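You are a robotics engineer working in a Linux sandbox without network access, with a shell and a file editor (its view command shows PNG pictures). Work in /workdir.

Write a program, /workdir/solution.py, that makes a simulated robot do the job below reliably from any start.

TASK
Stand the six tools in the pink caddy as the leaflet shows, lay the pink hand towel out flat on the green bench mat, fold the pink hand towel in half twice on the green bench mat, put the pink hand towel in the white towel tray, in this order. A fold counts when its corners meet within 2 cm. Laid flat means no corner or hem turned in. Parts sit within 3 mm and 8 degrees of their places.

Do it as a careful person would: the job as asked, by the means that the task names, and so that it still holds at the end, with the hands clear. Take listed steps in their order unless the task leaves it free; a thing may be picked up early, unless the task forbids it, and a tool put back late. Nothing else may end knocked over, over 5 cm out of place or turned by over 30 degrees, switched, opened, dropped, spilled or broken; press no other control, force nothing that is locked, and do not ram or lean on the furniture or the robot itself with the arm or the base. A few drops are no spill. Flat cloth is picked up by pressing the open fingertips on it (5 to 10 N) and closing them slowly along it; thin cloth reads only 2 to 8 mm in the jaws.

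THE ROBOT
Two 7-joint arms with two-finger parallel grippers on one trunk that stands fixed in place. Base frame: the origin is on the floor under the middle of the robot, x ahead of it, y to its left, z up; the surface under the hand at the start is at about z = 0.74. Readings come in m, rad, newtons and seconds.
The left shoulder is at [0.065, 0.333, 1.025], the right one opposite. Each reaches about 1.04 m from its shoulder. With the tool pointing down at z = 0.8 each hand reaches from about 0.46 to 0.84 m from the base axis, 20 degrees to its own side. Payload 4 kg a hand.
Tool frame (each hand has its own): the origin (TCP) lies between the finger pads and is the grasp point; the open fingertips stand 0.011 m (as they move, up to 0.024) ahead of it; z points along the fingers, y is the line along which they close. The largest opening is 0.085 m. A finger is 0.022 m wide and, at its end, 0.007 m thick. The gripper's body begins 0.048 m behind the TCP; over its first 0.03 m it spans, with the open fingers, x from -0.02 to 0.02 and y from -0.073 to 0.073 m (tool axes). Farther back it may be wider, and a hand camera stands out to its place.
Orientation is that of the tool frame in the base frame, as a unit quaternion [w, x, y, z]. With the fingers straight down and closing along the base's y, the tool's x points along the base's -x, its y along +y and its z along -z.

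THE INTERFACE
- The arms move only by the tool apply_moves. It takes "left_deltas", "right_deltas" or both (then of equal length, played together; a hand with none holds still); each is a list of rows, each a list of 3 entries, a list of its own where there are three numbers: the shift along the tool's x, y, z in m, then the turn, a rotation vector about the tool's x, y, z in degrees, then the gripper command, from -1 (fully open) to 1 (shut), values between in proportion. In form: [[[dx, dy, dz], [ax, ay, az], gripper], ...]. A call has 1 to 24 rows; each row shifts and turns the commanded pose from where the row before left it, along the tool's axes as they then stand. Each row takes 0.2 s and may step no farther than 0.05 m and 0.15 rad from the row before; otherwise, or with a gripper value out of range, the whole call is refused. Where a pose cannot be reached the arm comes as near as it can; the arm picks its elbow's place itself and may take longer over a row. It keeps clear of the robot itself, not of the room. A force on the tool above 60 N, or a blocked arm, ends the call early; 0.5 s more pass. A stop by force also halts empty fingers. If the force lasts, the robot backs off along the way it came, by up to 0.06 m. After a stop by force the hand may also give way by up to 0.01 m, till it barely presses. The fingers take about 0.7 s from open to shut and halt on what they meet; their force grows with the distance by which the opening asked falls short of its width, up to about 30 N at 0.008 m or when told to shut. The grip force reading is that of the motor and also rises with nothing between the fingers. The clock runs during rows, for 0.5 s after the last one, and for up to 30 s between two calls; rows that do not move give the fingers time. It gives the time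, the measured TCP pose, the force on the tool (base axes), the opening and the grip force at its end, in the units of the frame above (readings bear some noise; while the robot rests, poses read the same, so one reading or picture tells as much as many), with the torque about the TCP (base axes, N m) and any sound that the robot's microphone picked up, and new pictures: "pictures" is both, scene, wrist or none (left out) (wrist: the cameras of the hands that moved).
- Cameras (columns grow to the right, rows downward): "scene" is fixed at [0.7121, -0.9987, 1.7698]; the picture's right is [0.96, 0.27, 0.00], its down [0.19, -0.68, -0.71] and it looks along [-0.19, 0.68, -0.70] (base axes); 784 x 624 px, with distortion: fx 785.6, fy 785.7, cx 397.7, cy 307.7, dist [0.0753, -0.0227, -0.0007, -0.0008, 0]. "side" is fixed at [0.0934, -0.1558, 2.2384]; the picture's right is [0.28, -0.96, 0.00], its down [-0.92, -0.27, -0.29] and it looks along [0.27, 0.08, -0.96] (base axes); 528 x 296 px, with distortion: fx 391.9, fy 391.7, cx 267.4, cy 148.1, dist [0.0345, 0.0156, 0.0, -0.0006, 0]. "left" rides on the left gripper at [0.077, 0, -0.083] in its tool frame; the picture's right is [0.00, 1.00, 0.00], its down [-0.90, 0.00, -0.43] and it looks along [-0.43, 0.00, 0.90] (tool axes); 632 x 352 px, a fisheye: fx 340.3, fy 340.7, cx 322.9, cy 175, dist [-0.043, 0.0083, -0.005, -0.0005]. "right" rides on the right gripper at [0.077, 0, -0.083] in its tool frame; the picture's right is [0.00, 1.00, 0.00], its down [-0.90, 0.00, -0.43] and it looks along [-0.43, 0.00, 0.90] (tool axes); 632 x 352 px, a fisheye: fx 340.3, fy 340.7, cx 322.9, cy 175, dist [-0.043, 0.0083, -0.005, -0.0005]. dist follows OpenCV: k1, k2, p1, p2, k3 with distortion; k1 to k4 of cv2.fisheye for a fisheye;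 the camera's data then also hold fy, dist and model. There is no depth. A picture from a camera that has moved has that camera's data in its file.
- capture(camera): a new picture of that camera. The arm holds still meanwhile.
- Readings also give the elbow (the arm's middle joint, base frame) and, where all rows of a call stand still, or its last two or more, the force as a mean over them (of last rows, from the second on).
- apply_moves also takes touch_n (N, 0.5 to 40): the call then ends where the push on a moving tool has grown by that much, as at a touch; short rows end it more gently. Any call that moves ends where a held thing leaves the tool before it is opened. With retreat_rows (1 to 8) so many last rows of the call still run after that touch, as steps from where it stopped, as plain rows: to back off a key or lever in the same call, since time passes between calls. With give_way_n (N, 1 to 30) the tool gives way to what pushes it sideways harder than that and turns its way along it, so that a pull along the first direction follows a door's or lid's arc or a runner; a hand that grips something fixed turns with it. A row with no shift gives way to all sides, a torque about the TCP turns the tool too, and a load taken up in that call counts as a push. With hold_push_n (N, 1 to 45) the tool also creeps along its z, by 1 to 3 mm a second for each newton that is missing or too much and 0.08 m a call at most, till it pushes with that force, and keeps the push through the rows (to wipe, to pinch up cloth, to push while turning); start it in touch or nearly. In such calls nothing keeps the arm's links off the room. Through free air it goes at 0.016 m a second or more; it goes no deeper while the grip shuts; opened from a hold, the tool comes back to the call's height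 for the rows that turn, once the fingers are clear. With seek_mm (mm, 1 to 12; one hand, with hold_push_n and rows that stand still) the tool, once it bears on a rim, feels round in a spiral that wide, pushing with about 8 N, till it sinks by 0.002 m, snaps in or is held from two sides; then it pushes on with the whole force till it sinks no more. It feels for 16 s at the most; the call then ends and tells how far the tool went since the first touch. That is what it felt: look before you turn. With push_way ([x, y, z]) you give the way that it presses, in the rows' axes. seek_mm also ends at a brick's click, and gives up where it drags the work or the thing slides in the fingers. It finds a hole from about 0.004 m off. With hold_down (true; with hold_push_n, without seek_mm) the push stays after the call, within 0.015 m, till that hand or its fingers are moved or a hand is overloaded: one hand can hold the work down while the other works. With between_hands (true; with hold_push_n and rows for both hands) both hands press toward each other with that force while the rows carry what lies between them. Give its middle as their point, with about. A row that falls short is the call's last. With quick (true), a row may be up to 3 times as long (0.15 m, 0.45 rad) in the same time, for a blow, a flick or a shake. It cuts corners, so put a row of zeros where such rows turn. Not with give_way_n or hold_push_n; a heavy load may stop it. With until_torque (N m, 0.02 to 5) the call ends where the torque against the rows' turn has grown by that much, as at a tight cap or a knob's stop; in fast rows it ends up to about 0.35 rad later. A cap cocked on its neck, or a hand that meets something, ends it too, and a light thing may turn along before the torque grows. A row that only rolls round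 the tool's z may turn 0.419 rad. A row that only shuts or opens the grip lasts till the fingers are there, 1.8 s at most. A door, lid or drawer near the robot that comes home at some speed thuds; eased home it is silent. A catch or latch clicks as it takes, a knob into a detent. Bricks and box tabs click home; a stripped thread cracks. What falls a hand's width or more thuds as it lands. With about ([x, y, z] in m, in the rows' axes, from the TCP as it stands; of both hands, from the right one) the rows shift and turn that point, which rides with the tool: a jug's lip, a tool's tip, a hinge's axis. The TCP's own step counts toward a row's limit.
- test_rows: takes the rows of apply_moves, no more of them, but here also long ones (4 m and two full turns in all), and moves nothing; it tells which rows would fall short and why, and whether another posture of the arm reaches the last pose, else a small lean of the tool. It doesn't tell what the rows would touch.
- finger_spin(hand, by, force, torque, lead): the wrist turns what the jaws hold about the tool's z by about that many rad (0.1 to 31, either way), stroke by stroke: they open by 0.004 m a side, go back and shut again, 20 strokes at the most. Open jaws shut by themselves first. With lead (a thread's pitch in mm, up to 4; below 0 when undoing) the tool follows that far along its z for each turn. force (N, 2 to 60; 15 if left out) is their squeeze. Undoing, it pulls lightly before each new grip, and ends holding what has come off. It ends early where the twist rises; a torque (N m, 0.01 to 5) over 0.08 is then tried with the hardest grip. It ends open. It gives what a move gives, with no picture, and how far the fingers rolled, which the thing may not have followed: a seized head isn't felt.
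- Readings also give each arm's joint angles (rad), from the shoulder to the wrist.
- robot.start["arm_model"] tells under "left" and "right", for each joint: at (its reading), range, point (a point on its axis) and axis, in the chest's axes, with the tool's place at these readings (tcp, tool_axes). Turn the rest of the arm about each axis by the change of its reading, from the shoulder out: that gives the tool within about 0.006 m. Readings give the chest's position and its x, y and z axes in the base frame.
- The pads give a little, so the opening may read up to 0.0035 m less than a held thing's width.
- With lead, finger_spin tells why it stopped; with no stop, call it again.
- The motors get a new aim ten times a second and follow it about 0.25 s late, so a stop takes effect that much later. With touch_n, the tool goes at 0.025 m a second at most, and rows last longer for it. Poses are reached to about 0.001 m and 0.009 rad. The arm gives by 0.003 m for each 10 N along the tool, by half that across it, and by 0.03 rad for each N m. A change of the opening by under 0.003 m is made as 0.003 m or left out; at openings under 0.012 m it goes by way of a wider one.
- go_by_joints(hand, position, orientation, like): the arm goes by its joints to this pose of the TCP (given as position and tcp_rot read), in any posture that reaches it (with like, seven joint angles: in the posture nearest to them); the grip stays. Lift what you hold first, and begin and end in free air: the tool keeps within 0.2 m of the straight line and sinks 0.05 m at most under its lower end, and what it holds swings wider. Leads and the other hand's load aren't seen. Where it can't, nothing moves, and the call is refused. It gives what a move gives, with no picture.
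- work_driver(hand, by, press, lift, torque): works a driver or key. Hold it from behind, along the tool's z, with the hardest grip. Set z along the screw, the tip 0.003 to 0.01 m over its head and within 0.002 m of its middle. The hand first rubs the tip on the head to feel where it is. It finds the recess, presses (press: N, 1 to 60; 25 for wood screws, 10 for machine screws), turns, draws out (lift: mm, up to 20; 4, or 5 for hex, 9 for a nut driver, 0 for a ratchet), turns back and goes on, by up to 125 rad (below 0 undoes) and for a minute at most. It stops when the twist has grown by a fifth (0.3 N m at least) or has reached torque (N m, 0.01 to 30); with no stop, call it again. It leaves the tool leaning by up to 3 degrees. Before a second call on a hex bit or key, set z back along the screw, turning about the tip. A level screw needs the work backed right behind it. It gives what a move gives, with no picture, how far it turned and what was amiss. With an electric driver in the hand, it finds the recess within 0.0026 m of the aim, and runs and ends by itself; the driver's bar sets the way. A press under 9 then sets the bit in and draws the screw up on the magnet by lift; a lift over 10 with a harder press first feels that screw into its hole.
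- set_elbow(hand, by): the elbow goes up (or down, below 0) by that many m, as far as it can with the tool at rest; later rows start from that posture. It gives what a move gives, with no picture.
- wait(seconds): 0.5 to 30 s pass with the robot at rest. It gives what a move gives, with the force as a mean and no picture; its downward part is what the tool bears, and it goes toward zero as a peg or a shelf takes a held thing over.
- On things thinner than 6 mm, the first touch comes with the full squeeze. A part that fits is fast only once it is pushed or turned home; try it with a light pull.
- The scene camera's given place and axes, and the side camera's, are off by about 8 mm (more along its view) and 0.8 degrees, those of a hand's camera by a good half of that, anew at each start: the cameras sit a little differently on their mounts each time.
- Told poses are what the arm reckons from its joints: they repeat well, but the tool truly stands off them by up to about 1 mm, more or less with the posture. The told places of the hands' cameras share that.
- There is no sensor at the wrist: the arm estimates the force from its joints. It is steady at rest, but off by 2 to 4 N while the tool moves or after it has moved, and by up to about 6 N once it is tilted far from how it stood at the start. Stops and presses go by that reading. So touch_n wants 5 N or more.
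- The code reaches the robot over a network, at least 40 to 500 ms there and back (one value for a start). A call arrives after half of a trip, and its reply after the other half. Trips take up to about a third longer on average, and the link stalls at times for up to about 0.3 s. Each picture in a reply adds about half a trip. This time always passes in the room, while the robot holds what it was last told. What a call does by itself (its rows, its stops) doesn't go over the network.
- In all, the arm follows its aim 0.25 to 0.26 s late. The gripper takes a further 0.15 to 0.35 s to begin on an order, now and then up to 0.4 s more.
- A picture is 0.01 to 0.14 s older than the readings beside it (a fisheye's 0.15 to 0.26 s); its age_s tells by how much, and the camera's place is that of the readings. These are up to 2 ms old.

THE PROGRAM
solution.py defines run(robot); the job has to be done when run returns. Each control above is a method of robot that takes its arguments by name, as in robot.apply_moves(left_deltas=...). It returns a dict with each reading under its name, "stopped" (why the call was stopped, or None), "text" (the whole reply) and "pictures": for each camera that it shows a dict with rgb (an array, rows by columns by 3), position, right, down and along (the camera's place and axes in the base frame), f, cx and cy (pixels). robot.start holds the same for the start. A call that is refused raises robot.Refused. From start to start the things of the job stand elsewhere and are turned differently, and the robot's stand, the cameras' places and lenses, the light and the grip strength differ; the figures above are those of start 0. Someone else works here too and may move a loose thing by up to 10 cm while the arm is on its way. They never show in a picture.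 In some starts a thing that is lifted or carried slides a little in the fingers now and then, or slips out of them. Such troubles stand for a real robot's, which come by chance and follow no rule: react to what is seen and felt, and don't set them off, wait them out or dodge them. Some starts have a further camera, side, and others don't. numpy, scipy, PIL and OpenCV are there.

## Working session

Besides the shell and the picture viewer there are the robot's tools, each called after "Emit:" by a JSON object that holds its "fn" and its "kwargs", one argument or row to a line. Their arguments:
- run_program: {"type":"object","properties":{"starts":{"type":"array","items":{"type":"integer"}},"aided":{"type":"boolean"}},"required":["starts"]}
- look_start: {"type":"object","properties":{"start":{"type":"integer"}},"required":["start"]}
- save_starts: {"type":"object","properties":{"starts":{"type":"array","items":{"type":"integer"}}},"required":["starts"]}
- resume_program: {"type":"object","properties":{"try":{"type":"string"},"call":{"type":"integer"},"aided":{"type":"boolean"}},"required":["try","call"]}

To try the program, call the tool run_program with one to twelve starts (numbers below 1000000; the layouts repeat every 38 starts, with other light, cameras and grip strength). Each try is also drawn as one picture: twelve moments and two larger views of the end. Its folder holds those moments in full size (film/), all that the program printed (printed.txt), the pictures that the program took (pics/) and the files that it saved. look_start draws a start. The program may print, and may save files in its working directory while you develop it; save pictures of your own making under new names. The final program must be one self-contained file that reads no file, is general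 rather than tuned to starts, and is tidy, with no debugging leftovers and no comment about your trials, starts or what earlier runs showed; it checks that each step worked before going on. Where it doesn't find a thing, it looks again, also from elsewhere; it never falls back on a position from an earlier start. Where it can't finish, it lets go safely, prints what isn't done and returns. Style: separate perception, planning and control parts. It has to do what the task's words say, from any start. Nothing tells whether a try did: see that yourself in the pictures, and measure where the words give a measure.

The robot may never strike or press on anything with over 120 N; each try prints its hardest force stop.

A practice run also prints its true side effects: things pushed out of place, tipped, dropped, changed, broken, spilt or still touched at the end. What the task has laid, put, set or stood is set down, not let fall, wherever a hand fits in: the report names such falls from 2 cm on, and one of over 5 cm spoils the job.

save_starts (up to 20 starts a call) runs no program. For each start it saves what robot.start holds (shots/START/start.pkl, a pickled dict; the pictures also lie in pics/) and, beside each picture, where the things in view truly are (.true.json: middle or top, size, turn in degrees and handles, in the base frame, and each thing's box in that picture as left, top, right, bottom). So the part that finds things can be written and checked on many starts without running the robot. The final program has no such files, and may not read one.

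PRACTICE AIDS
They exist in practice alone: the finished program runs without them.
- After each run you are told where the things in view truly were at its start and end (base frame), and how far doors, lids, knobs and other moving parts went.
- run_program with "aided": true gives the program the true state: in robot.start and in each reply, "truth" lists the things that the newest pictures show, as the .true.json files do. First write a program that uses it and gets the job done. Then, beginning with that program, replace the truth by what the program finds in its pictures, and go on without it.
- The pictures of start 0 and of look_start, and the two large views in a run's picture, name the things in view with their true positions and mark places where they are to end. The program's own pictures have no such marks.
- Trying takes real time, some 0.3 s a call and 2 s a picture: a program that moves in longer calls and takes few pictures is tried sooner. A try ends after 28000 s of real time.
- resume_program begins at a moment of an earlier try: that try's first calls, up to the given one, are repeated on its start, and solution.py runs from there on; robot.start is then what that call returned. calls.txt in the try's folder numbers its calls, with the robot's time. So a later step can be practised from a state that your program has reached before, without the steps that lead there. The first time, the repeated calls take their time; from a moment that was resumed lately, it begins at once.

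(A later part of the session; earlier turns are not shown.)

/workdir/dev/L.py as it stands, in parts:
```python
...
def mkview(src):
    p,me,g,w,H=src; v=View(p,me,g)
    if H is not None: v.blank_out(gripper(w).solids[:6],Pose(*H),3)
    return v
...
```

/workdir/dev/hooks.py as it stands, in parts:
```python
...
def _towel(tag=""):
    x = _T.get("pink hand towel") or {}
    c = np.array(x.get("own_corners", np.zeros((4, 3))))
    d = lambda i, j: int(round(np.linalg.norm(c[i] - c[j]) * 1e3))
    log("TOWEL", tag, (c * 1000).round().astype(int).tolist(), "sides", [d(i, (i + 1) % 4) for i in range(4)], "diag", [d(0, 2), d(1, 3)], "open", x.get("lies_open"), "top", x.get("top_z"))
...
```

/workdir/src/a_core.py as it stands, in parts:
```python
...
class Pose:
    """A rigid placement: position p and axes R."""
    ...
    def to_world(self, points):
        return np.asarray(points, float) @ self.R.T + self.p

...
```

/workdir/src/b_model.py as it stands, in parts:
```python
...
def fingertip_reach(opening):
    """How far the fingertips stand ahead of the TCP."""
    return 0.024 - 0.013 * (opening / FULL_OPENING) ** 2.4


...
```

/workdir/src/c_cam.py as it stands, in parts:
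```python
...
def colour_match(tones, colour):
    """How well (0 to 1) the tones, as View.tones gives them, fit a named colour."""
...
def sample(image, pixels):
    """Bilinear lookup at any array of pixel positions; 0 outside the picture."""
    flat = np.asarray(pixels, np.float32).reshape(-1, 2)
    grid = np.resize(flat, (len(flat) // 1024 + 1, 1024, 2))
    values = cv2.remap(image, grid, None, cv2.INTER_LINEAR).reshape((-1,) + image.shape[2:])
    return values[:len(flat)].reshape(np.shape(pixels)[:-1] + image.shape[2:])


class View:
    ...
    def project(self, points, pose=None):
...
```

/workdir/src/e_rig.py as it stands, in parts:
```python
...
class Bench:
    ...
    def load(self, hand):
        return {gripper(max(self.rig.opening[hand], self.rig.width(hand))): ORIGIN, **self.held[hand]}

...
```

```bash
cd /workdir && cat src/c_towel.py && cat dev/t50.py && sed -n 1,135p src/d_cloth.py
```

```text
# ---------------------------------------------------------------- the towel's outline

OUTLINE_STEP = 0.002
TOWEL_COLOURS = ("towel", "washed-out towel")

# After one fold and after two: the sides of the outline, how far they may be off, and how deep a dent may be.
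FOLDED_FIGURES = {1: ((TOWEL_WIDTH + 0.004, TOWEL_LENGTH / 2 - 0.003), 0.012, 0.014),
                  2: ((TOWEL_LENGTH / 2 + 0.002, TOWEL_WIDTH / 2), 0.019, 0.022)}


def towel_outline(views, mat, z=BENCH_Z + CLOTH):
    """The outline of the towel from above, counterclockwise in even steps, or None."""
    chart = bench_chart(mat, 0.001)
    mask = cv2.GaussianBlur(chart.shows(views, TOWEL_COLOURS, z), (0, 0), 1.0) > 0.5
    contours, _ = cv2.findContours(mask.astype(np.uint8), cv2.RETR_EXTERNAL, cv2.CHAIN_APPROX_NONE)
    if not contours:
        return None
    outline = ndimage.gaussian_filter1d(chart.place(max(contours, key=cv2.contourArea)[:, 0]), 1.5, axis=0, mode="wrap")
    if abs(area_of(outline)) < 0.004:
        return None
    outline = np.r_[outline, outline[:1]][::int(np.sign(area_of(outline)))]
    along = np.r_[0, np.cumsum(np.linalg.norm(np.diff(outline, axis=0), axis=1))]
    steps = np.arange(0, along[-1], OUTLINE_STEP)
    return np.stack([np.interp(steps, along, outline[:, k]) for k in range(2)], axis=1)


def edge_offset(view, points, outward, z):
    """How far outward of the points the towel ends, or None where the view does not show it."""
    steps = np.arange(-0.035, 0.035, 0.0005)
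    lines = at_height(points[:, None] + steps[:, None] * outward, z)
    towel = np.max([view.shows(colour, lines) for colour in TOWEL_COLOURS], axis=0)
    inside, outside = (ndimage.uniform_filter1d(share, 8, axis=1) for share in (towel, view.covers(lines) - towel))
    clarity = inside[:, :-8] + outside[:, 8:]
    found = steps[4:-4][clarity.argmax(axis=1)][clarity.max(axis=1) > 1.6]
    return float(np.median(found)) if len(found) >= 4 else None


def corner_offset(view, corner, endward, sideward, inset, z):
    """How far a corner of the towel lies from where it is expected, or None.

    The end's edge is measured about the inset from the side; the side's edge near the corner, if it is in view.
    """
    spread = np.linspace(-1, 1, 17)[:, None]
    beyond = edge_offset(view, corner - (inset + 0.01 + 0.02 * spread) * sideward, endward, z)
    if beyond is None:
        return None
    side = corner + (beyond - 0.035 + 0.025 * spread) * endward
    beside = edge_offset(view, side, sideward, z)
    if beside is None and view.covers(at_height(side + 0.012 * sideward, z)).mean() < 0.5:
        beside = 0.0
    return None if beside is None else beyond * endward + beside * sideward


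def clings_to_fingers(view, hand, opening):
    """Whether the hand's own camera shows cloth on the pad of an open finger."""
    pads = [[[x, side * (opening / 2 + 0.003), fingertip_reach(opening) - back] for side in (-1, 1)]
            for x in np.linspace(-0.006, 0.006, 4) for back in np.linspace(0.005, 0.03, 10)]
    return sample(colour_match(view.image_tones, "towel"), view.project(hand.to_world(pads))).mean(axis=0).max() > 0.15


def cross(a, b):
    return a[..., 0] * b[..., 1] - a[..., 1] * b[..., 0]


def area_of(outline):
    return cross(outline, np.roll(outline, -1, axis=0)).sum() / 2


def seen_whole(outline, view):
    """Whether the view shows the bench all round the outline."""
    outward = unit(np.roll(outline, -3, axis=0) - np.roll(outline, 3, axis=0))[:, ::-1] * [1, -1]
    return (view.covers(at_height(outline + 0.005 * outward, BENCH_Z)) < 0.5).sum() < 3


def heap_of(outline):
    """The crumpled towel as a thing to keep clear of: its shape and pose."""
    middle = outline.mean(axis=0)
    hull = cv2.convexHull((outline - middle).astype(np.float32))
    section = cv2.approxPolyDP(hull, 0.005, True)[:, 0].astype(float)
    return Shape("towel", [Solid("towel", section, 0, 0.05)]), upright(middle, BENCH_Z, 0)


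@dataclass(eq=False)
class Tip:
    """A point of the outline that stands out, and the headings in which the outline comes and goes."""
    point: np.ndarray
    coming: float
    going: float

    @property
    def angle(self):
        return 180 - wrap(self.going - self.coming)

    @property
    def outward(self):
        return self.coming + wrap(self.going - self.coming) / 2 - 90


def tips_of(outline):
    def ahead(steps):
        return np.roll(outline, -steps, axis=0)

    before, after = unit(outline - ahead(-10)), unit(ahead(10) - outline)
    turn = np.degrees(np.arctan2(cross(before, after), (before * after).sum(axis=1)))
    peaks = np.flatnonzero((turn >= ndimage.maximum_filter1d(turn, 21, mode="wrap")) & (turn > 30))
    return [Tip(outline[k], heading(ahead(-3)[k] - ahead(-16)[k]), heading(ahead(16)[k] - ahead(3)[k])) for k in peaks]


class Sheet:
    """The four-sided figure that fits an outline: its corners, counterclockwise, and how well it fits."""

    def __init__(self, outline):
        self.outline = outline
        corners = cv2.boxPoints(cv2.minAreaRect((outline * 1000).astype(np.float32))).astype(float) / 1000
        self.corners = corners[::int(np.sign(area_of(corners)))]
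        for _ in range(3):
            depths = self.depths(outline)
            nearest = np.abs(depths).argmin(axis=1)
            lines = [self.side_line(k, outline[nearest == k]) for k in range(4)]
            self.corners = np.array([p + u * cross(q - p, v) / cross(u, v)
                                     for (p, u), (q, v) in zip(lines[-1:] + lines, lines)])
        self.dent = np.abs(self.depths(outline).min(axis=1)).max()
        self.bluntness = np.linalg.norm(self.corners[:, None] - outline, axis=-1).min(axis=1)

    @property
    def edges(self):
        return np.roll(self.corners, -1, axis=0) - self.corners

    @property
    def sides(self):
        return np.linalg.norm(self.edges, axis=1)

    @property
    def middle(self):
        return self.corners.mean(axis=0)

    @property
    def share(self):
        """How much of the towel's face the outline encloses."""
        return area_of(self.outline) / (TOWEL_LENGTH * TOWEL_WIDTH)

    def moved(self, middle, turn):
        return Sheet(middle + (self.outline - self.middle) @ rot("z", turn)[:2, :2].T)

    def depths(self, points):
        """How far inside each of the sides the points lie."""
        return cross(unit(self.edges), points[:, None] - self.corners)

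    def side_line(self, k, points):
        """A point on the line that fits the points of a side, and its direction."""
        along = unit(self.edges[k])
        if len(points) < 15:
            return self.corners[k], along
        vx, vy, x, y = cv2.fitLine((points * 1000).astype(np.float32), cv2.DIST_HUBER, 1.0, 0.01, 0.01).ravel()
        fitted = np.array([vx, vy], float)
        return np.array([x, y], float) / 1000, fitted if abs(fitted @ along) > 0.9 else along

    def toward(self, bearing):
        """The number of the side that faces most nearly this way."""
        return int(cross(direction(bearing), unit(self.edges)).argmax())

    def misfit(self, length, width):
        """How far the sides are, at most, from those of such a rectangle."""
        return min(np.abs(self.sides - np.tile(pair, 2)).max() for pair in ((length, width), (width, length)))

    def is_flat(self, wavy):
        """Whether the figure is that of the open towel; with wavy, a ripple may draw an edge in a little."""
        leeway = 0.0035 * wavy
        return (self.misfit(TOWEL_LENGTH, TOWEL_WIDTH) < 0.01 + leeway and self.dent < 0.008 + leeway
                and self.bluntness.max() < 0.008 and self.share > 0.97)

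    def is_folded(self, times):
        """Whether the figure is that of the towel after so many folds."""
        sides, leeway, dent = FOLDED_FIGURES[times]
        return self.misfit(*sides) < leeway and max(self.dent, self.bluntness.max()) < dent


def log_brightness(view, points, z):
    return sample(np.log(view.image.sum(axis=-1) + 10).astype(np.float32), view.project(at_height(points, z)))


def has_flap(view, sheet, z):
    """Whether edges show in the middle of the towel, as those of a corner that is turned in."""
    chart = Chart(sheet.corners.min(axis=0), sheet.corners.max(axis=0), 0.001)
    edges = ndimage.gaussian_gradient_magnitude(log_brightness(view, chart.xy, z), 1.2) > 0.028
    return (sheet.depths(chart.xy[edges]).min(axis=1, initial=1.0) > 0.035).sum() > 30


def corner_spread(view, sheet, open_way, hem_way, z):
    """How far apart the corners of the twice folded towel lie, measured toward its open edge.

    The top layer ends at the innermost drop in brightness. The bottom one is hidden, but the two are one piece.
    """
    k = sheet.toward(open_way)
    at_end = (sheet.edges[k] @ direction(hem_way)) > 0
    corner, crease = sheet.corners[[(k + 1) % 4, (k + 2) % 4] if at_end else [k, k - 1]]
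    outward, inward = unit(corner - crease), unit(sheet.edges[k]) * (-1 if at_end else 1)
    steps, depth = np.arange(-0.05, -0.004, 0.001), np.linalg.norm(corner - crease)
    lines = corner + np.arange(0.008, 0.04, 0.001)[:, None, None] * inward + steps[:, None] * outward
    drop = -ndimage.gaussian_filter(log_brightness(view, lines, z), (2.5, 1.2), order=(0, 1))
    peaks = (drop > 0.011) & (drop >= ndimage.maximum_filter1d(drop, 5, axis=1))
    top = -np.median(np.where(peaks.any(axis=1), steps[peaks.argmax(axis=1)], 0.0))
    return top + max(0.0, 1.7 * (depth - top - TOWEL_WIDTH / 2))
exec(open('/workdir/dev/L.py').read())
def draped(view, pose, width):
    tip = fingertip_reach(width)
    shares=[]
    for side in (-1,1):
        pts=np.array([[x, side*(width/2+0.003), tip-z] for x in np.linspace(-0.006,0.006,4) for z in np.linspace(0.004,0.03,10)])
        shares.append(sample(colour_match(view.image_tones,"towel"), view.project(pose.to_world(pts))).mean())
    return max(shares), pts
out=[]
for f in sorted(glob.glob('/workdir/runs/070_*/d*_towel.pkl')+glob.glob('/workdir/runs/069_*/d*_towel.pkl')):
    d=pickle.load(open(f,'rb')); src=d['view']; v=mkview(src)
    out.append((round(float(draped(v,Pose(*src[4]),src[3])[0]),2),f[14:]))
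out.sort(reverse=True); print(len(out)); [print(o) for o in out[:14]]
d=pickle.load(open(sorted(glob.glob('/workdir/runs/070_start203/d*_towel.pkl'))[-1],'rb')); src=d['view']; v=mkview(src)
im=cv2.resize(v.rgb,None,fx=2,fy=2,interpolation=cv2.INTER_CUBIC)
for u in v.project(Pose(*src[4]).to_world(draped(v,Pose(*src[4]),src[3])[1])): cv2.circle(im,(int(u[0]*2),int(u[1]*2)),1,(0,255,255),-1)
save(im,'v') if 0 else cv2.imwrite('/workdir/view/v.png',im[...,::-1])


# ---------------------------------------------------------------- pinching and laying cloth

PINCH_OPENING, PEEL_OPENING, PACKET_OPENING, HOVER, WIPE = 0.05, 0.03, 0.06, 0.06, 0.025
HEM_INSET, SIDE_INSET = PINCH_OPENING / 2 + 0.01, 0.014
PITCHES = (0, 12, -12, 24, -24)
FARTHEST_HANG, HANDY_REACH, FIRST_SKEW = 0.21, 0.5, 2.4


@dataclass
class Pinch:
    """Where on the towel a hand takes hold: for each turn off the best closing line, the place.

    The best closing line has the heading outward, toward the edge that will lead. With a lean
    the rear finger stands lower than the front one.
    """
    outward: float
    places: dict
    side: int = 0
    layers: int = 1
    opening: float = PINCH_OPENING
    lean: float = 0.0

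    @property
    def point(self):
        return next(iter(self.places.values()))


@dataclass
class Lay:
    """How hanging cloth of some length is laid: the hands go the way and end about a point, at most span apart.

    They start so far back that the lower hem is dragged a little, which keeps it from turning under.
    At the end the pinched pleat is wiped out, and the cloth so much farther ahead.
    """
    end: np.ndarray
    way: float
    length: float
    span: float
    drag: float
    wipes, tilts, leans = True, (0, 15, 30, 45, -15), (0,) * 9

    def curve(self, side, span):
        """The fingertips' way on one side (1 is left, going forward)."""
        share = np.linspace(1, 0, 8)
        back = np.r_[(self.length + self.drag) * share * (0.55 + 0.45 * share), 0.0]
        xy = self.end + side * span / 2 * direction(self.way + 90) - np.outer(back, direction(self.way))
        return np.c_[xy, BENCH_Z + np.r_[0.025 + self.length * share, 0.006 + CLOTH]]

    def lifting(self, pose, top):
        halfway = pose.toward(top, 0.5)
        return [pose.raised(0.05), halfway.raised(min(0.05, 0.5 * (top.p[2] - pose.p[2]))), top]

    def leaving(self, R, opening):
        """How a hand with these axes lets go: its two shifts, and the opening."""
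        ahead = at_height(direction(self.way), 0.0)
        return opening / 2 * R[:, 1] * np.sign(R[:, 1] @ ahead), WIPE * ahead, opening + 0.005


@dataclass
class Stowing:
    """How the folded towel is drawn by its crease over the tray's rim, to lie about a middle.

    The hand leans back meanwhile. This keeps the bend that the layers have at the pinch, so they do not shear.
    """
    start: np.ndarray
    middle: np.ndarray
    way: float
    lean: float
    span, wipes, tilts = 0.0, False, (0,)

    @property
    def leans(self):
        return self.lean * np.array([1, 1, 1, 1, 0.7, 0.3])

    def curve(self, side, span):
        first = (self.start - self.middle) @ direction(self.way)
        ahead = np.maximum([-0.112, -0.062, -0.032, -0.007, 0.018, 0.04], first)
        heights = np.array([0.07, 0.07, 0.065, 0.052, 0.038, 0.028])
        return np.c_[self.middle + np.outer(ahead, direction(self.way)), BENCH_Z + heights]

    def lifting(self, pose, top):
        R = leaning(pose.R, heading(pose.R[:2, 1] * np.sign(pose.R[:2, 1] @ direction(self.way))), 0.8 * self.lean)
        return [by_fingertips(pose.to_world(UP * fingertip_reach(0.0)) + 0.055 * UP, R), top]

    def leaving(self, R, opening):
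        ahead = at_height(direction(self.way), 0.0)
        return 0.015 * ahead + 0.004 * UP, 0.012 * ahead + 0.02 * UP, 0.035


@dataclass
class Fold:
    """The measures of a fold.

    The layers are pinched at an inset from the side, by leaning hands. These come down to a height
    over the bench, short of the mirror image of their pinches by what the crease takes up.
    """
    layers: int
    thickness: float
    opening: float
    hem: float
    inset: float
    lean: float
    height: float
    short: float
    release: float
    brush: tuple

    @property
    def slide(self):
        return self.opening / 2 - 0.004


FIRST_FOLDS = (Fold(1, CLOTH, 0.026, 0.008, 0.022, 4, 0.021, 0.006, 0.021, ((0.015, 0.004), (0.015, 0.015))),
               Fold(1, CLOTH, 0.04, 0.014, 0.024, 4, 0.024, 0.01, 0.026, ((0.026, 0.005), (0.015, 0.015))))
SECOND_FOLD = Fold(2, 4 * CLOTH, 0.05, 0.017, 0.086, 8, 0.035, 0.0135, 0.03, ((0.045, -0.005), (0.015, 0.015)))


@dataclass
class Turnover:
    """How an edge is laid on the opposite one: on each side the fingertips go in an arc from their start.

    The goals are the corners that stay down, and the skew (degrees) turns the upper half against them.
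    At the end the fingers open a little and brush the hem forward, so that it falls flat.
    """
    fold: Fold
    way: float
    length: float
    skew: float
    starts: dict
    goals: dict
    wipes, tilts, leans = False, Lay.tilts, Lay.leans

    @property
```

```bash
cd /workdir && cat dev/L.py dev/hooks.py dev/x_cling.py dev/lim.py dev/build.sh 2>/dev/null; ls runs/072_*/d*_cling.pkl | wc -l; grep -n "class Grip" -A45 src/d_plan.py; cat src/c_cam.py
```

```text
exec(open('/workdir/dev/lib.py').read())
cal=pickle.load(open('/workdir/dev/cal005.pkl','rb'))
TN={t.name:t for t in TOOLS}
def true_world(T):
    W={}
    for t in TOOLS:
        x=T.get(t.name)
        if x and not x['tilt']: W[t]=upright(x['centre'],x['foot_top_z'][0],x['yaw'])
    for sh,n in((CADDY,'manicure caddy'),(BOARD,'left manicure caddy parts board')): W[sh]=upright(T[n]['centre'],0.74,T[n]['yaw'])
    W[MAT]=upright(T['green bench mat']['top'],0.74,0); W[TRAY]=upright(T['towel tray']['top'],0.74,T['towel tray']['yaw'])
    return W
def overlay(s,sc=2,im=None,col=(0,255,255)):
    if im is None: im=cv2.resize(s.view.rgb,None,fx=sc,fy=sc,interpolation=cv2.INTER_CUBIC)
    for pts,al,c,mid,h in expected_edges(s):
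        for u in s.view.project(s.pose.to_world(pts),s.camera): cv2.circle(im,(int((u[0]+.5)*sc),int((u[1]+.5)*sc)),1 if sc>2 else 0,col,-1)
    return im
def draw(v,W,sc=2):
    im=None
    for sh,P in W.items(): im=overlay(Sighting(v,sh,P,without(W,sh)),sc,im)
    return im

def err(P,Q,per=360):
    if P is None: return 'None'
    return f"({(P.p[0]-Q.p[0])*1e3:.1f},{(P.p[1]-Q.p[1])*1e3:.1f},{(P.p[2]-Q.p[2])*1e3:.0f},{wrap(P.yaw-Q.yaw,per):.1f})"

def mkview(src):
    p,me,g,w,H=src; v=View(p,me,g)
    if H is not None: v.blank_out(gripper(w).solids[:6],Pose(*H),3)
    return v
def helds(pat):
    for f in sorted(glob.glob(f'/workdir/runs/{pat}_held.pkl')):
        d=pickle.load(open(f,'rb')); d['f']=f.split('/')[-2][:12]+'/'+f.split('/')[-1][:4]; d['tool']=TN[d['tool']]; d['held']=Pose(*d['held']); d['hand']=Pose(*d['hand']); yield d
def mount(run):
    l=[x for x in open(rundir(run)+'/log.txt') if ' calibrate' in x][0]; return np.array([float(t) for t in l.split('[')[1].split(']')[0].split()][:6])*1e-3
def views(run,cam='left'):
    P=pics(run,cam); g=View(P[0]).grey; me=mount(run) if cam=='left' else None
    for p in P[1:]:
        v=View(p,me,g); v.file=p['file']; yield v
def crop(im,uv,half,sc):
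    im=cv2.copyMakeBorder(im,half*sc,half*sc,half*sc,half*sc,0); x,y=int(uv[0]*sc),int(uv[1]*sc); return im[y:y+2*half*sc,x:x+2*half*sc]


# ---- development logging
import time as _time
_LOG = open("log.txt", "a"); _T = {}; _t0 = _time.time(); _RIG = []
np.set_printoptions(precision=4, suppress=True, linewidth=200)
def log(*a):
    print(f"{_RIG[0].readings['time'] if _RIG else 0:6.1f} {_time.time()-_t0:5.0f}", *a, file=_LOG, flush=True)
def _note(r):
    for x in r.get("truth") or []: _T[x["name"]] = x
_NAMES = {"caddy": "manicure caddy", "parts board": "left manicure caddy parts board"}
def _tr(shape):
    x = _T.get(_NAMES.get(shape.name, shape.name))
    return "" if not x or "centre" not in x else f"TRUE {x['centre']} yaw {x.get('yaw')} tilt {x.get('tilt')} z {x.get('foot_top_z')}"
def _ps(P): return "None" if P is None else f"{P.p} yaw {P.yaw:.1f} z {P.R[:,2].round(3)}"
def _wrap(owner, name, after=None, before=None):
    f = owner[name] if isinstance(owner, dict) else getattr(owner, name)
    def g(*a, **k):
        if before: before(*a, **k)
        r = f(*a, **k)
        if after: after(r, *a, **k)
        return r
    if isinstance(owner, dict): owner[name] = g
    else: setattr(owner, name, g)
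_N = [0]
def _called(r, rig, control, **k):
    L = rig.readings; _note(L); _N[0] += 1
    hands = [h for h in HANDS if h + "_deltas" in k or k.get("hand") == h]
    n = max([len(v) for kk, v in k.items() if kk.endswith("_deltas")] or [0])
    g = {kk: v for kk, v in k.items() if kk in ("touch_n", "hold_push_n", "seek_mm", "quick")}
    extra = [l[:200] for l in L["text"].split("\n") if l and not l.startswith(("left_", "right_", "time", "chest", "left joints", "right joints", "stops so", "hardest"))]
    log(f"  #{_N[0]} {control[:5]} {n or ''} {g or ''}", *[f"| {h[0]} {L[h+'_position']} e={((rig.pose(h).p-rig.aims[h].p)*1e3).round(1)} {np.degrees(rig.aims[h].turn_to(rig.pose(h))).round(1)} F={L[h+'_contact_force']} w={L[h+'_gripper_width']} gf={L[h+'_finger_force']}" for h in hands], (L["stopped"] or "")[:60], [x for x in extra if not x.startswith("stopped in row")] or "")
_wrap(Rig, "call", _called)
def _init(r, rig, robot):
    _RIG[:] = [rig]; _note(robot.start); cap = robot.capture
    def capture(**k):
        x = cap(**k); _note(x); _N[0] += 1; log(f"  #{_N[0]} capture", k["camera"]); return x
    try: robot.capture = capture
    except Exception as e: log("no capture hook", e)
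_wrap(Rig, "__init__", _init)
G = globals()
_QUIET = [0]
def _loud(name, after):
    def before(*a, **k): _QUIET[0] += 1
    def aft(r, *a, **k): _QUIET[0] -= 1; after(r, *a, **k)
    _wrap(G, name, aft, before)
_loud("find_holder", lambda r, sh, *a: log("find", sh.name, _ps(r), _tr(sh)))
_loud("find_tool", lambda r, sh, *a: log("find", sh.name, _ps(r), _tr(sh)))
_wrap(G, "find_mat", lambda r, *a: log("mat", _ps(r)))
_wrap(G, "find_tray", lambda r, *a: log("tray", _ps(r), _T.get("towel tray")))
_wrap(G, "track", lambda r, sh, *a, **k: _QUIET[0] or log("track", sh.name, r[1].met, "/", r[1].expected, (r[1].values * 1000).round(1), _ps(r[0]), _tr(sh)))
_wrap(G, "calibrate", lambda r, *a, **k: log("calibrate", (r[2].values * 1000).round(1), r[2].met, "/", r[2].expected))
def _held(r, tool, held, hand, view, others, tipped):
    x = _T.get(tool.name) or {}
    def e(P): return None if P is None or not x else ((np.array(x["centre"]) - (hand @ P).to_world(UP * tool.height / 2)) * 1e3).round(1)
    log("INHAND", tool.name, "true-nominal", e(held), "true-fit", e(r), "fit tip", r and np.degrees(held.turn_to(r)).round(0), "tilt", x.get("tilt"), "yaw", x and round(wrap(x["yaw"] - (hand @ held).yaw, tool.symmetry), 1))
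    _dump("held", tool=tool.name, held=(held.p, held.R), hand=(hand.p, hand.R), view=view.src)
_wrap(G, "find_held", _held)
_wrap(G, "seen_at", lambda r, sh, *a: r is not None and r < 0.7 and log("seen_at", sh.name, "%.2f" % r))
_wrap(G, "plan_seating", lambda r, a, tool, *_: log("plan", tool.name, r))
_wrap(G, "plan_relay", lambda r, a, tool, pose: log("relay", tool.name, r and (r[0], _ps(r[1]))))
_wrap(G, "plan_route", lambda r, *a: (r is None or r.gap < 0.012) and log("route gap", r and r.gap))
def _sb(self, *a): Exception.__init__(self, *a); log("SETBACK", *a)
Setback.__init__ = _sb

import pickle as _pk
def _viewed(r, rig, camera, picture): r.src = (dict(picture), rig.mount_errors.get(camera), rig.greys.get(camera), rig.width(camera) if camera in HANDS else None, (rig.pose(camera).p, rig.pose(camera).R) if camera in HANDS else None)
_wrap(Rig, "view", _viewed)
def _dump(kind, **k):
    with open(f"d{_N[0]:03d}_{kind}.pkl", "wb") as f: _pk.dump(dict(k, truth=dict(_T)), f)

def _towel(tag=""):
    x = _T.get("pink hand towel") or {}
    c = np.array(x.get("own_corners", np.zeros((4, 3))))
    d = lambda i, j: int(round(np.linalg.norm(c[i] - c[j]) * 1e3))
    log("TOWEL", tag, (c * 1000).round().astype(int).tolist(), "sides", [d(i, (i + 1) % 4) for i in range(4)], "diag", [d(0, 2), d(1, 3)], "open", x.get("lies_open"), "top", x.get("top_z"))
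def _looked(r, job, *a, **k):
    s = r; r = s.outline; _towel("look")
    log("SHEET", (s.corners * 1000).round().astype(int).tolist(), "sides", (s.sides * 1000).round(), "dent %.1f" % (s.dent * 1e3), "blunt", (s.bluntness * 1000).round(), "area %.3f" % (area_of(r) / TOWEL_LENGTH / TOWEL_WIDTH))
    _dump("towel", view=job.view.src, outline=r, things={sh.name: (P.p, P.R) for sh, P in job.things.items()}, place=job.place, ways=list(job.ways))
_wrap(TowelJob, "look", _looked)
def _carry(job, holds, lay, *a, **k):
    fold = isinstance(lay, Turnover)
    log("CARRY", *[f"{h} {H.pose.p} yaw {wrap(H.pose.yaw+180):.0f} cost {H.cost:.1f}" for h, H in holds.items()], "way", lay.way + 180 * isinstance(lay, Stowing), "kind", ("F" if fold else "L") + str(next(iter(holds.values())).pinch.layers))
    _dump("carry", holds={h: (H.pose.p, H.pose.R) for h, H in holds.items()})
_wrap(TowelJob, "carry", None, _carry); _wrap(TowelJob, "turn_over", None, _carry)
_wrap(TowelJob, "slide", None, lambda job, hand, path: log("CARRY", hand, "way", job.ways[1] + wrap(path[-1].yaw - path[0].yaw), "kind S4"))
def _co(r, view, corner, endward, sideward, inset, z):
    x = _T.get("pink hand towel") or {}; c = np.array(x.get("own_corners", np.zeros((4, 3))))[:, :2]
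    near = c[np.linalg.norm(c - corner, axis=1) < 0.045]; M = np.array([endward, sideward])
    log("CORNER", None if r is None else (M @ r * 1e3).round(1), "true", ((near - corner) @ M.T * 1e3).round(1).tolist())
    _dump("corner", view=view.src, args=(corner, endward, sideward, inset, z))
_wrap(G, "corner_offset", _co)
_wrap(G, "calibrate", lambda r, views, things, *a, **k: _dump("calib", views=[v.src for v in views], things={sh.name: (P.p, P.R) for sh, P in things.items()}, error=r[0]))
_wrap(G, "corner_spread", lambda r, *a: log("VERDICT est%.0f" % (r * 1e3)))
_wrap(G, "has_flap", lambda r, *a: r and log("VERDICT flap"))
_wrap(Sheet, "is_folded", lambda r, s, n: r or log("VERDICT notfolded", n))
def _cl(r, view, hand, opening):
    _dump("cling", view=view.src)
    if r: log("VERDICT clings")
_wrap(G, "clings_to_fingers", _cl)
import os as _os
_cl0 = clings_to_fingers; _once = [int(_os.getcwd().split("start")[-1].split("_")[0]) in (228, 247)]
def clings_to_fingers(*a):
    r = _cl0(*a)
    if _once[0]: _once[0] = False; log("VERDICT forced"); return True
    return r
def _limit(rig, *a, **k):
    if _time.time() - _t0 > 1200: raise GivenUp("time")
_wrap(Rig, "call", None, _limit)
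#!/bin/bash
# build.sh [extra dev files...]
cd /workdir; for f in $(cat dev/parts.txt); do cat src/$f.py; done > solution.py
for f in "$@"; do cat dev/$f.py >> solution.py; done
python3 -m py_compile solution.py && wc -l solution.py
43
144:class Grip:
145-    """The hand's turn and pitch against a tool, and how far from its foot the fingertips end."""
146-    turn: float
147-    pitch: float
148-    height: float
149-
150-    def span(self, tool, length):
151-        """How far the tool reaches along the fingers' line, over that length from the fingertips up."""
152-        pieces = [solid for solid in tool.solids if solid.z1 > self.height and solid.z0 < self.height + length]
153-        return np.concatenate([solid.corners[:, :2] @ hand_axes(self.turn)[:2, 1] for solid in pieces])
154-
155-    def width(self, tool):
156-        return np.ptp(self.span(tool, PAD_LENGTH))
157-
158-    def opening(self, tool):
159-        """The opening with which the fingers come and go."""
160-        return np.ptp(self.span(tool, tool.height)) + PLAY
161-
162-    def on(self, tool, pose):
163-        """The hand's pose for this grip on the tool."""
164-        R, span, width = hand_axes(self.turn, self.pitch), self.span(tool, PAD_LENGTH), self.width(tool)
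165-        tips = np.array([[x, y, fingertip_reach(width)] for x in (-0.011, 0.011) for y in (-width / 2, width / 2)])
166-        hand = pose @ Pose(R[:, 1] * (span.max() + span.min()) / 2 + UP * (self.height - (tips @ R[2]).min()), R)
167-        return hand.raised(max(0.0, BENCH_Z + 0.001 - hand.to_world(tips)[:, 2].min()))
168-
169-
170-def approach_merit(around, pose, opening, plumb, watched, carried=None):
171-    """How good it is to come down to this pose: room on the way, and a free view of the watched points.
172-
173-    The last stretch, as long as plumb, has to be straight down. None if the pose will not do.
174-    """
175-    arm, hand = around.arm, gripper(opening)
176-    q = arm.posture(pose)
177-    if q is None or arm.joint_margin(q) < 0.12 or pose.R[2, 2] > -0.25:
178-        return None
179-    if np.linalg.norm(arm.within_reach(pose.raised(plumb)).p[:2] - pose.p[:2]) > 1e-4:
180-        return None
181-    low_things = [shape for shape in around.things if not isinstance(shape, Tool)]
182-    behind_fingers = pose.to_world(hand.wireframe[hand.wireframe[:, 2] < -0.02])
183-    gap = around.gap(pose, {hand: ORIGIN}, q, ignore=low_things)
184-    if min([gap, behind_fingers[:, 2].min() - BENCH_Z - 0.003]
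185-           + [gap_between(hand, pose, shape, around.things[shape]) for shape in low_things]) < 0.0015:
186-        return None
187-    load = {hand: ORIGIN, **(carried or {})}
188-    way = around.ascent(pose, load, 0.01)
189-    gap = min([gap] + [around.gap(step, load, ignore=low_things) for step in way[:5]])


# ======================================================================================
# Perception
# ======================================================================================


def grey_of(rgb, known=None):
    """The logarithm of the colour that the grey bench top has in a picture.

    With the grey that the same camera showed before, only the brightness is found anew.
    """
    pixels = np.log(cv2.blur(rgb, (5, 5))[::4, ::4].reshape(-1, 3) + 6.0)
    pixels = pixels[pixels.mean(axis=1) > 4.2]
    grey = np.full(3, 5.1) if known is None else known
    for width in (0.25, 0.1, 0.05) if known is None else (0.06,):
        plain = pixels[np.ptp(pixels - grey, axis=1) < width]
        if len(plain) > 600:
            cast = np.median(plain - plain.mean(axis=1, keepdims=True), axis=0) if known is None else grey
            grey = cast - cast.mean() + np.median(plain.mean(axis=1))
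    return grey


def ramp(value, low, high, soft):
    return np.clip((value - low) / soft + 0.5, 0, 1) * np.clip((high - value) / soft + 0.5, 0, 1)


def colour_match(tones, colour):
    """How well (0 to 1) the tones, as View.tones gives them, fit a named colour."""
    (hue, saturation, light), (hues, saturations, lights) = tones, COLOURS[colour]
    match = ramp(light, *lights, 0.06) * ramp(saturation, *saturations, 0.03)
    if hues:
        half = (hues[1] - hues[0]) / 2
        match = match * ramp(wrap(hue - hues[0] - half), -half, half, 3.0)
    return match.astype(np.float32)


def sample(image, pixels):
    """Bilinear lookup at any array of pixel positions; 0 outside the picture."""
    flat = np.asarray(pixels, np.float32).reshape(-1, 2)
    grid = np.resize(flat, (len(flat) // 1024 + 1, 1024, 2))
    values = cv2.remap(image, grid, None, cv2.INTER_LINEAR).reshape((-1,) + image.shape[2:])
    return values[:len(flat)].reshape(np.shape(pixels)[:-1] + image.shape[2:])


class View:
    """One picture with its camera model."""

    def __init__(self, picture, mount_error=None, known_grey=None):
        self.rgb = np.ascontiguousarray(picture["rgb"], np.uint8)
        self.image = cv2.GaussianBlur(self.rgb.astype(np.float32), (0, 0), 0.7)
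        self.grey = grey_of(self.rgb, known_grey)
        self.image_tones = self.tones(self.image)
        self.usable = np.ones(self.rgb.shape[:2], np.float32)
        self.matches = {}
        u, _, v = np.linalg.svd(np.array([picture["right"], picture["down"], picture["along"]], float).T)
        self.told = Pose(picture["position"], u @ v)
        self.pose = self.told if mount_error is None else self.told.nudged(mount_error)
        self.focal = np.array([picture["f"], picture.get("fy", picture["f"])], float)
        self.centre = np.array([picture["cx"], picture["cy"]], float)
        self.dist = np.array(picture.get("dist", np.zeros(5)), float)
        self.fisheye = picture.get("model") == "fisheye"

    def tones(self, colours):
        """Hue (degrees), saturation and lightness, with the camera's colour cast taken out."""
        red, green, blue = np.moveaxis((colours + 6.0) * np.exp(-self.grey).astype(np.float32), -1, 0)
        light = np.maximum(np.maximum(red, green), blue)
        hue = np.degrees(np.arctan2(math.sqrt(3) * (green - blue), 2 * red - green - blue))
        return hue, (light - np.minimum(np.minimum(red, green), blue)) / (light + 0.03), light

    def match(self, colour):
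        if colour not in self.matches:
            self.matches[colour] = colour_match(self.image_tones, colour) * self.usable
        return self.matches[colour]

    def blank_out(self, solids, pose, border):
        """Marks what these solids cover, and so many pixels around, as not to be used."""
        for solid in solids:
            hull = cv2.convexHull(np.round(self.project(pose.to_world(solid.corners))).astype(np.int32))
            cv2.fillConvexPoly(self.usable, hull, 0.0)
            cv2.polylines(self.usable, [hull], True, 0.0, 2 * border)
        self.matches = {}

    def project(self, points, pose=None):
        X, k = (pose or self.pose).to_local(points), self.dist
        if self.fisheye:
            r = np.hypot(X[..., 0], X[..., 1]) + 1e-12
            t = np.minimum(np.arctan2(r, X[..., 2]), 1.5)
            t2 = t * t
            xy = X[..., :2] * (t * (1 + t2 * (k[0] + t2 * (k[1] + t2 * (k[2] + t2 * k[3])))) / r)[..., None]
        else:
            x, y = np.moveaxis(np.clip(X[..., :2] / np.maximum(X[..., 2:], 1e-3), -1.5, 1.5), -1, 0)
            r2 = x * x + y * y
            gain = 1 + r2 * (k[0] + r2 * (k[1] + r2 * k[4]))
            xy = np.stack([x * gain + 2 * k[2] * x * y + k[3] * (r2 + 2 * x * x),
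                           y * gain + 2 * k[3] * x * y + k[2] * (r2 + 2 * y * y)], axis=-1)
        return xy * self.focal + self.centre

    def shows(self, colour, points):
        return sample(self.match(colour), self.project(points))

    def covers(self, points):
        return sample(self.usable, self.project(points))
```

```bash
cd /workdir && grep -n "COLOURS =" -A16 src/b_model.py && cat > dev/t53.py <<'E'
exec(open('/workdir/dev/L.py').read())
fs=sorted(glob.glob('/workdir/runs/072_*/d*_cling.pkl'))+[f'/workdir/runs/070_start203/d{n}_towel.pkl' for n in (227,252,277,302,325)]
ims=[]
for f in fs:
    src=pickle.load(open(f,'rb'))['view']; v=mkview(src); w=src[3]; H=Pose(*src[4])
    pads=np.array([[[x, side*(w/2+0.003), fingertip_reach(w)-back] for side in (-1,1)] for x in np.linspace(-0.006,0.006,4) for back in np.linspace(0.005,0.03,10)])
    uv=v.project(H.to_world(pads)); m=sample(colour_match(v.image_tones,"towel"),uv); li=sample(v.image_tones[2].astype(np.float32),uv); sa=sample(v.image_tones[1].astype(np.float32),uv)
    print(f[14:40], 'w %.3f'%w, m.mean(0).round(2), 'light p80',np.percentile(li,85,axis=0).round(2),'sat',np.percentile(sa,85,axis=0).round(2), [ (m*(li>t)).mean(0).max().round(2) for t in (0.4,0.5,0.6,0.7)])
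    im=v.rgb.copy()
    for u in uv.reshape(-1,2)[::1]: im[int(u[1]+.5).__index__() if int(u[1]+.5)<352 else 351,int(u[0]+.5)]=(0,255,255)
    ims.append((m.mean(0).max(),im[170:352,160:480]))
sel=sorted(ims[:-5],key=lambda x:-x[0])[:9]+ims[-5:-2]
g=np.vstack([np.hstack([s[1] for s in sel[k:k+3]]) for k in range(0,12,3)])
cv2.imwrite('/workdir/view/v.png',cv2.resize(g,None,fx=1.5,fy=1.5)[...,::-1])
E
timeout 200 python3 dev/t53.py
```

```text
15:COLOURS = {
16-    "mat": ((136, 172), (0.14, 0.6), (0.15, 1.7)),
17-    "towel": ((-36, -7), (0.25, 1.1), (0.1, 2.0)),
18-    "washed-out towel": ((-62, -22), (0.1, 0.34), (0.9, 2.0)),
19-    "caddy": ((-5, 20), (0.12, 0.42), (0.4, 2.2)),
20-    "wood": ((29, 46), (0.24, 0.64), (0.35, 1.8)),
21-    "amber": ((34.5, 52), (0.63, 1.1), (0.25, 1.9)),
22-    "orange": ((16, 33.5), (0.6, 1.1), (0.25, 1.9)),
23-    "purple": ((-102, -50), (0.28, 1.1), (0.05, 2.2)),
24-    "green": ((56, 128), (0.42, 1.1), (0.1, 1.0)),
25-    "teal": ((52, 178), (0.14, 0.75), (0.1, 0.9)),
26-    "glass": ((60, 205), (0.04, 0.16), (0.5, 2.0)),
27-    "bristle": ((-4, 29), (0.11, 0.55), (0.3, 1.8)),
28-    "black": (None, (-1.0, 1.1), (-1.0, 0.33)),
29-    "white": (None, (-1.0, 0.23), (0.55, 2.5)),
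30-}
31-
072_start228/d038_cling.pk w 0.055 [0.54 0.  ] light p80 [0.31 0.28] sat [0.51 0.44] [np.float32(0.0), np.float32(0.0), np.float32(0.0), np.float32(0.0)]
072_start232/d042_cling.pk w 0.056 [0.76 0.02] light p80 [0.43 0.34] sat [0.51 0.46] [np.float32(0.62), np.float32(0.0), np.float32(0.0), np.float32(0.0)]
072_start232/d087_cling.pk w 0.055 [0.75 0.03] light p80 [0.4  0.29] sat [0.49 0.46] [np.float32(0.1), np.float32(0.0), np.float32(0.0), np.float32(0.0)]
072_start240/d037_cling.pk w 0.055 [0.01 0.  ] light p80 [0.28 0.23] sat [0.44 0.37] [np.float32(0.0), np.float32(0.0), np.float32(0.0), np.float32(0.0)]
072_start240/d038_cling.pk w 0.055 [0. 1.] light p80 [0.36 0.46] sat [0.47 0.51] [np.float32(0.95), np.float32(0.0), np.float32(0.0), np.float32(0.0)]
072_start240/d071_cling.pk w 0.056 [0.43 0.  ] light p80 [0.41 0.38] sat [0.54 0.45] [np.float32(0.26), np.float32(0.0), np.float32(0.0), np.float32(0.0)]
072_start240/d139_cling.pk w 0.035 [0. 0.] light p80 [0.24 0.39] sat [0.26 0.35] [np.float32(0.0), np.float32(0.0), np.float32(0.0), np.float32(0.0)]
072_start241/d039_cling.pk w 0.056 [0. 0.] light p80 [0.43 0.24] sat [0.62 0.47] [np.float32(0.0), np.float32(0.0), np.float32(0.0), np.float32(0.0)]
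072_start241/d040_cling.pk w 0.056 [0. 0.] light p80 [0.4  0.43] sat [0.54 0.54] [np.float32(0.0), np.float32(0.0), np.float32(0.0), np.float32(0.0)]
072_start241/d062_cling.pk w 0.055 [0. 0.] light p80 [0.31 0.27] sat [0.56 0.5 ] [np.float32(0.0), np.float32(0.0), np.float32(0.0), np.float32(0.0)]
072_start241/d063_cling.pk w 0.055 [0. 0.] light p80 [0.32 0.33] sat [0.48 0.58] [np.float32(0.0), np.float32(0.0), np.float32(0.0), np.float32(0.0)]
072_start241/d085_cling.pk w 0.055 [0. 0.] light p80 [0.59 0.31] sat [0.45 0.49] [np.float32(0.0), np.float32(0.0), np.float32(0.0), np.float32(0.0)]
072_start241/d116_cling.pk w 0.056 [0. 0.] light p80 [0.27 0.18] sat [0.54 0.45] [np.float32(0.0), np.float32(0.0), np.float32(0.0), np.float32(0.0)]
072_start241/d117_cling.pk w 0.055 [0. 0.] light p80 [0.2  0.25] sat [0.4  0.48] [np.float32(0.0), np.float32(0.0), np.float32(0.0), np.float32(0.0)]
072_start241/d143_cling.pk w 0.055 [0. 0.] light p80 [0.46 0.28] sat [0.61 0.41] [np.float32(0.0), np.float32(0.0), np.float32(0.0), np.float32(0.0)]
072_start241/d144_cling.pk w 0.056 [0. 0.] light p80 [0.27 0.3 ] sat [0.57 0.51] [np.float32(0.0), np.float32(0.0), np.float32(0.0), np.float32(0.0)]
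072_start247/d037_cling.pk w 0.055 [0.38 0.  ] light p80 [0.7  0.39] sat [0.41 0.4 ] [np.float32(0.34), np.float32(0.18), np.float32(0.0), np.float32(0.0)]
072_start247/d089_cling.pk w 0.035 [0.22 0.17] light p80 [0.38 0.37] sat [0.41 0.36] [np.float32(0.0), np.float32(0.0), np.float32(0.0), np.float32(0.0)]
072_start248/d039_cling.pk w 0.055 [0.43 0.01] light p80 [0.61 0.4 ] sat [0.49 0.47] [np.float32(0.4), np.float32(0.2), np.float32(0.0), np.float32(0.0)]
072_start248/d069_cling.pk w 0.056 [0.22 0.03] light p80 [0.34 0.29] sat [0.48 0.45] [np.float32(0.0), np.float32(0.0), np.float32(0.0), np.float32(0.0)]
072_start249/d039_cling.pk w 0.055 [0. 0.] light p80 [0.65 0.38] sat [0.46 0.54] [np.float32(0.0), np.float32(0.0), np.float32(0.0), np.float32(0.0)]
072_start249/d040_cling.pk w 0.055 [0.   0.03] light p80 [0.32 0.39] sat [0.56 0.56] [np.float32(0.0), np.float32(0.0), np.float32(0.0), np.float32(0.0)]
072_start249/d064_cling.pk w 0.055 [0. 0.] light p80 [0.31 0.31] sat [0.55 0.48] [np.float32(0.0), np.float32(0.0), np.float32(0.0), np.float32(0.0)]
072_start249/d065_cling.pk w 0.055 [0. 0.] light p80 [0.22 0.18] sat [0.38 0.4 ] [np.float32(0.0), np.float32(0.0), np.float32(0.0), np.float32(0.0)]
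072_start249/d170_cling.pk w 0.056 [0. 0.] light p80 [0.25 0.26] sat [0.54 0.49] [np.float32(0.0), np.float32(0.0), np.float32(0.0), np.float32(0.0)]
072_start249/d171_cling.pk w 0.055 [0. 0.] light p80 [0.52 0.23] sat [0.49 0.49] [np.float32(0.0), np.float32(0.0), np.float32(0.0), np.float32(0.0)]
072_start250/d039_cling.pk w 0.055 [0. 0.] light p80 [0.5  0.54] sat [0.38 0.41] [np.float32(0.0), np.float32(0.0), np.float32(0.0), np.float32(0.0)]
072_start250/d040_cling.pk w 0.055 [0. 0.] light p80 [0.24 0.24] sat [0.38 0.43] [np.float32(0.0), np.float32(0.0), np.float32(0.0), np.float32(0.0)]
072_start252/d039_cling.pk w 0.055 [0.14 0.  ] light p80 [0.26 0.56] sat [0.43 0.35] [np.float32(0.0), np.float32(0.0), np.float32(0.0), np.float32(0.0)]
072_start252/d040_cling.pk w 0.056 [0.03 0.51] light p80 [0.28 0.32] sat [0.35 0.43] [np.float32(0.0), np.float32(0.0), np.float32(0.0), np.float32(0.0)]
072_start252/d069_cling.pk w 0.056 [0.23 0.  ] light p80 [0.45 0.26] sat [0.54 0.39] [np.float32(0.11), np.float32(0.0), np.float32(0.0), np.float32(0.0)]
072_start253/d039_cling.pk w 0.056 [0.75 0.  ] light p80 [0.44 0.3 ] sat [0.52 0.5 ] [np.float32(0.62), np.float32(0.0), np.float32(0.0), np.float32(0.0)]
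072_start253/d068_cling.pk w 0.055 [0.57 0.  ] light p80 [0.37 0.27] sat [0.5  0.43] [np.float32(0.0), np.float32(0.0), np.float32(0.0), np.float32(0.0)]
072_start254/d041_cling.pk w 0.055 [0.61 0.  ] light p80 [0.51 0.6 ] sat [0.53 0.54] [np.float32(0.61), np.float32(0.27), np.float32(0.0), np.float32(0.0)]
072_start254/d069_cling.pk w 0.055 [0. 0.] light p80 [0.44 0.31] sat [0.59 0.62] [np.float32(0.0), np.float32(0.0), np.float32(0.0), np.float32(0.0)]
072_start254/d070_cling.pk w 0.056 [0. 0.] light p80 [0.36 0.16] sat [0.4  0.38] [np.float32(0.0), np.float32(0.0), np.float32(0.0), np.float32(0.0)]
072_start255/d042_cling.pk w 0.056 [0.39 0.  ] light p80 [0.64 0.71] sat [0.49 0.34] [np.float32(0.39), np.float32(0.0), np.float32(0.0), np.float32(0.0)]
072_start255/d070_cling.pk w 0.055 [0.09 0.  ] light p80 [0.47 0.26] sat [0.52 0.48] [np.float32(0.09), np.float32(0.01), np.float32(0.0), np.float32(0.0)]
072_start255/d071_cling.pk w 0.055 [0.27 0.  ] light p80 [0.52 0.62] sat [0.41 0.39] [np.float32(0.24), np.float32(0.17), np.float32(0.02), np.float32(0.0)]
072_start255/d101_cling.pk w 0.055 [0. 0.] light p80 [0.27 0.28] sat [0.46 0.48] [np.float32(0.0), np.float32(0.0), np.float32(0.0), np.float32(0.0)]
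072_start255/d126_cling.pk w 0.055 [0. 0.] light p80 [0.26 0.25] sat [0.49 0.53] [np.float32(0.0), np.float32(0.0), np.float32(0.0), np.float32(0.0)]
072_start255/d127_cling.pk w 0.055 [0. 0.] light p80 [0.2  0.29] sat [0.42 0.4 ] [np.float32(0.0), np.float32(0.0), np.float32(0.0), np.float32(0.0)]
072_start255/d149_cling.pk w 0.055 [0.   0.35] light p80 [0.32 0.34] sat [0.48 0.55] [np.float32(0.0), np.float32(0.0), np.float32(0.0), np.float32(0.0)]
070_start203/d227_towel.pk w 0.085 [0.  0.3] light p80 [0.16 0.43] sat [0.35 0.54] [np.float32(0.18), np.float32(0.1), np.float32(0.08), np.float32(0.05)]
070_start203/d252_towel.pk w 0.085 [0.  0.3] light p80 [0.15 0.5 ] sat [0.36 0.5 ] [np.float32(0.22), np.float32(0.15), np.float32(0.08), np.float32(0.08)]
070_start203/d277_towel.pk w 0.085 [0.   0.31] light p80 [0.16 0.38] sat [0.38 0.57] [np.float32(0.15), np.float32(0.08), np.float32(0.08), np.float32(0.05)]
070_start203/d302_towel.pk w 0.085 [0.   0.31] light p80 [0.16 0.35] sat [0.35 0.6 ] [np.float32(0.1), np.float32(0.08), np.float32(0.08), np.float32(0.08)]
070_start203/d325_towel.pk w 0.085 [0.  0.3] light p80 [0.16 0.32] sat [0.35 0.59] [np.float32(0.08), np.float32(0.08), np.float32(0.05), np.float32(0.05)]
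```

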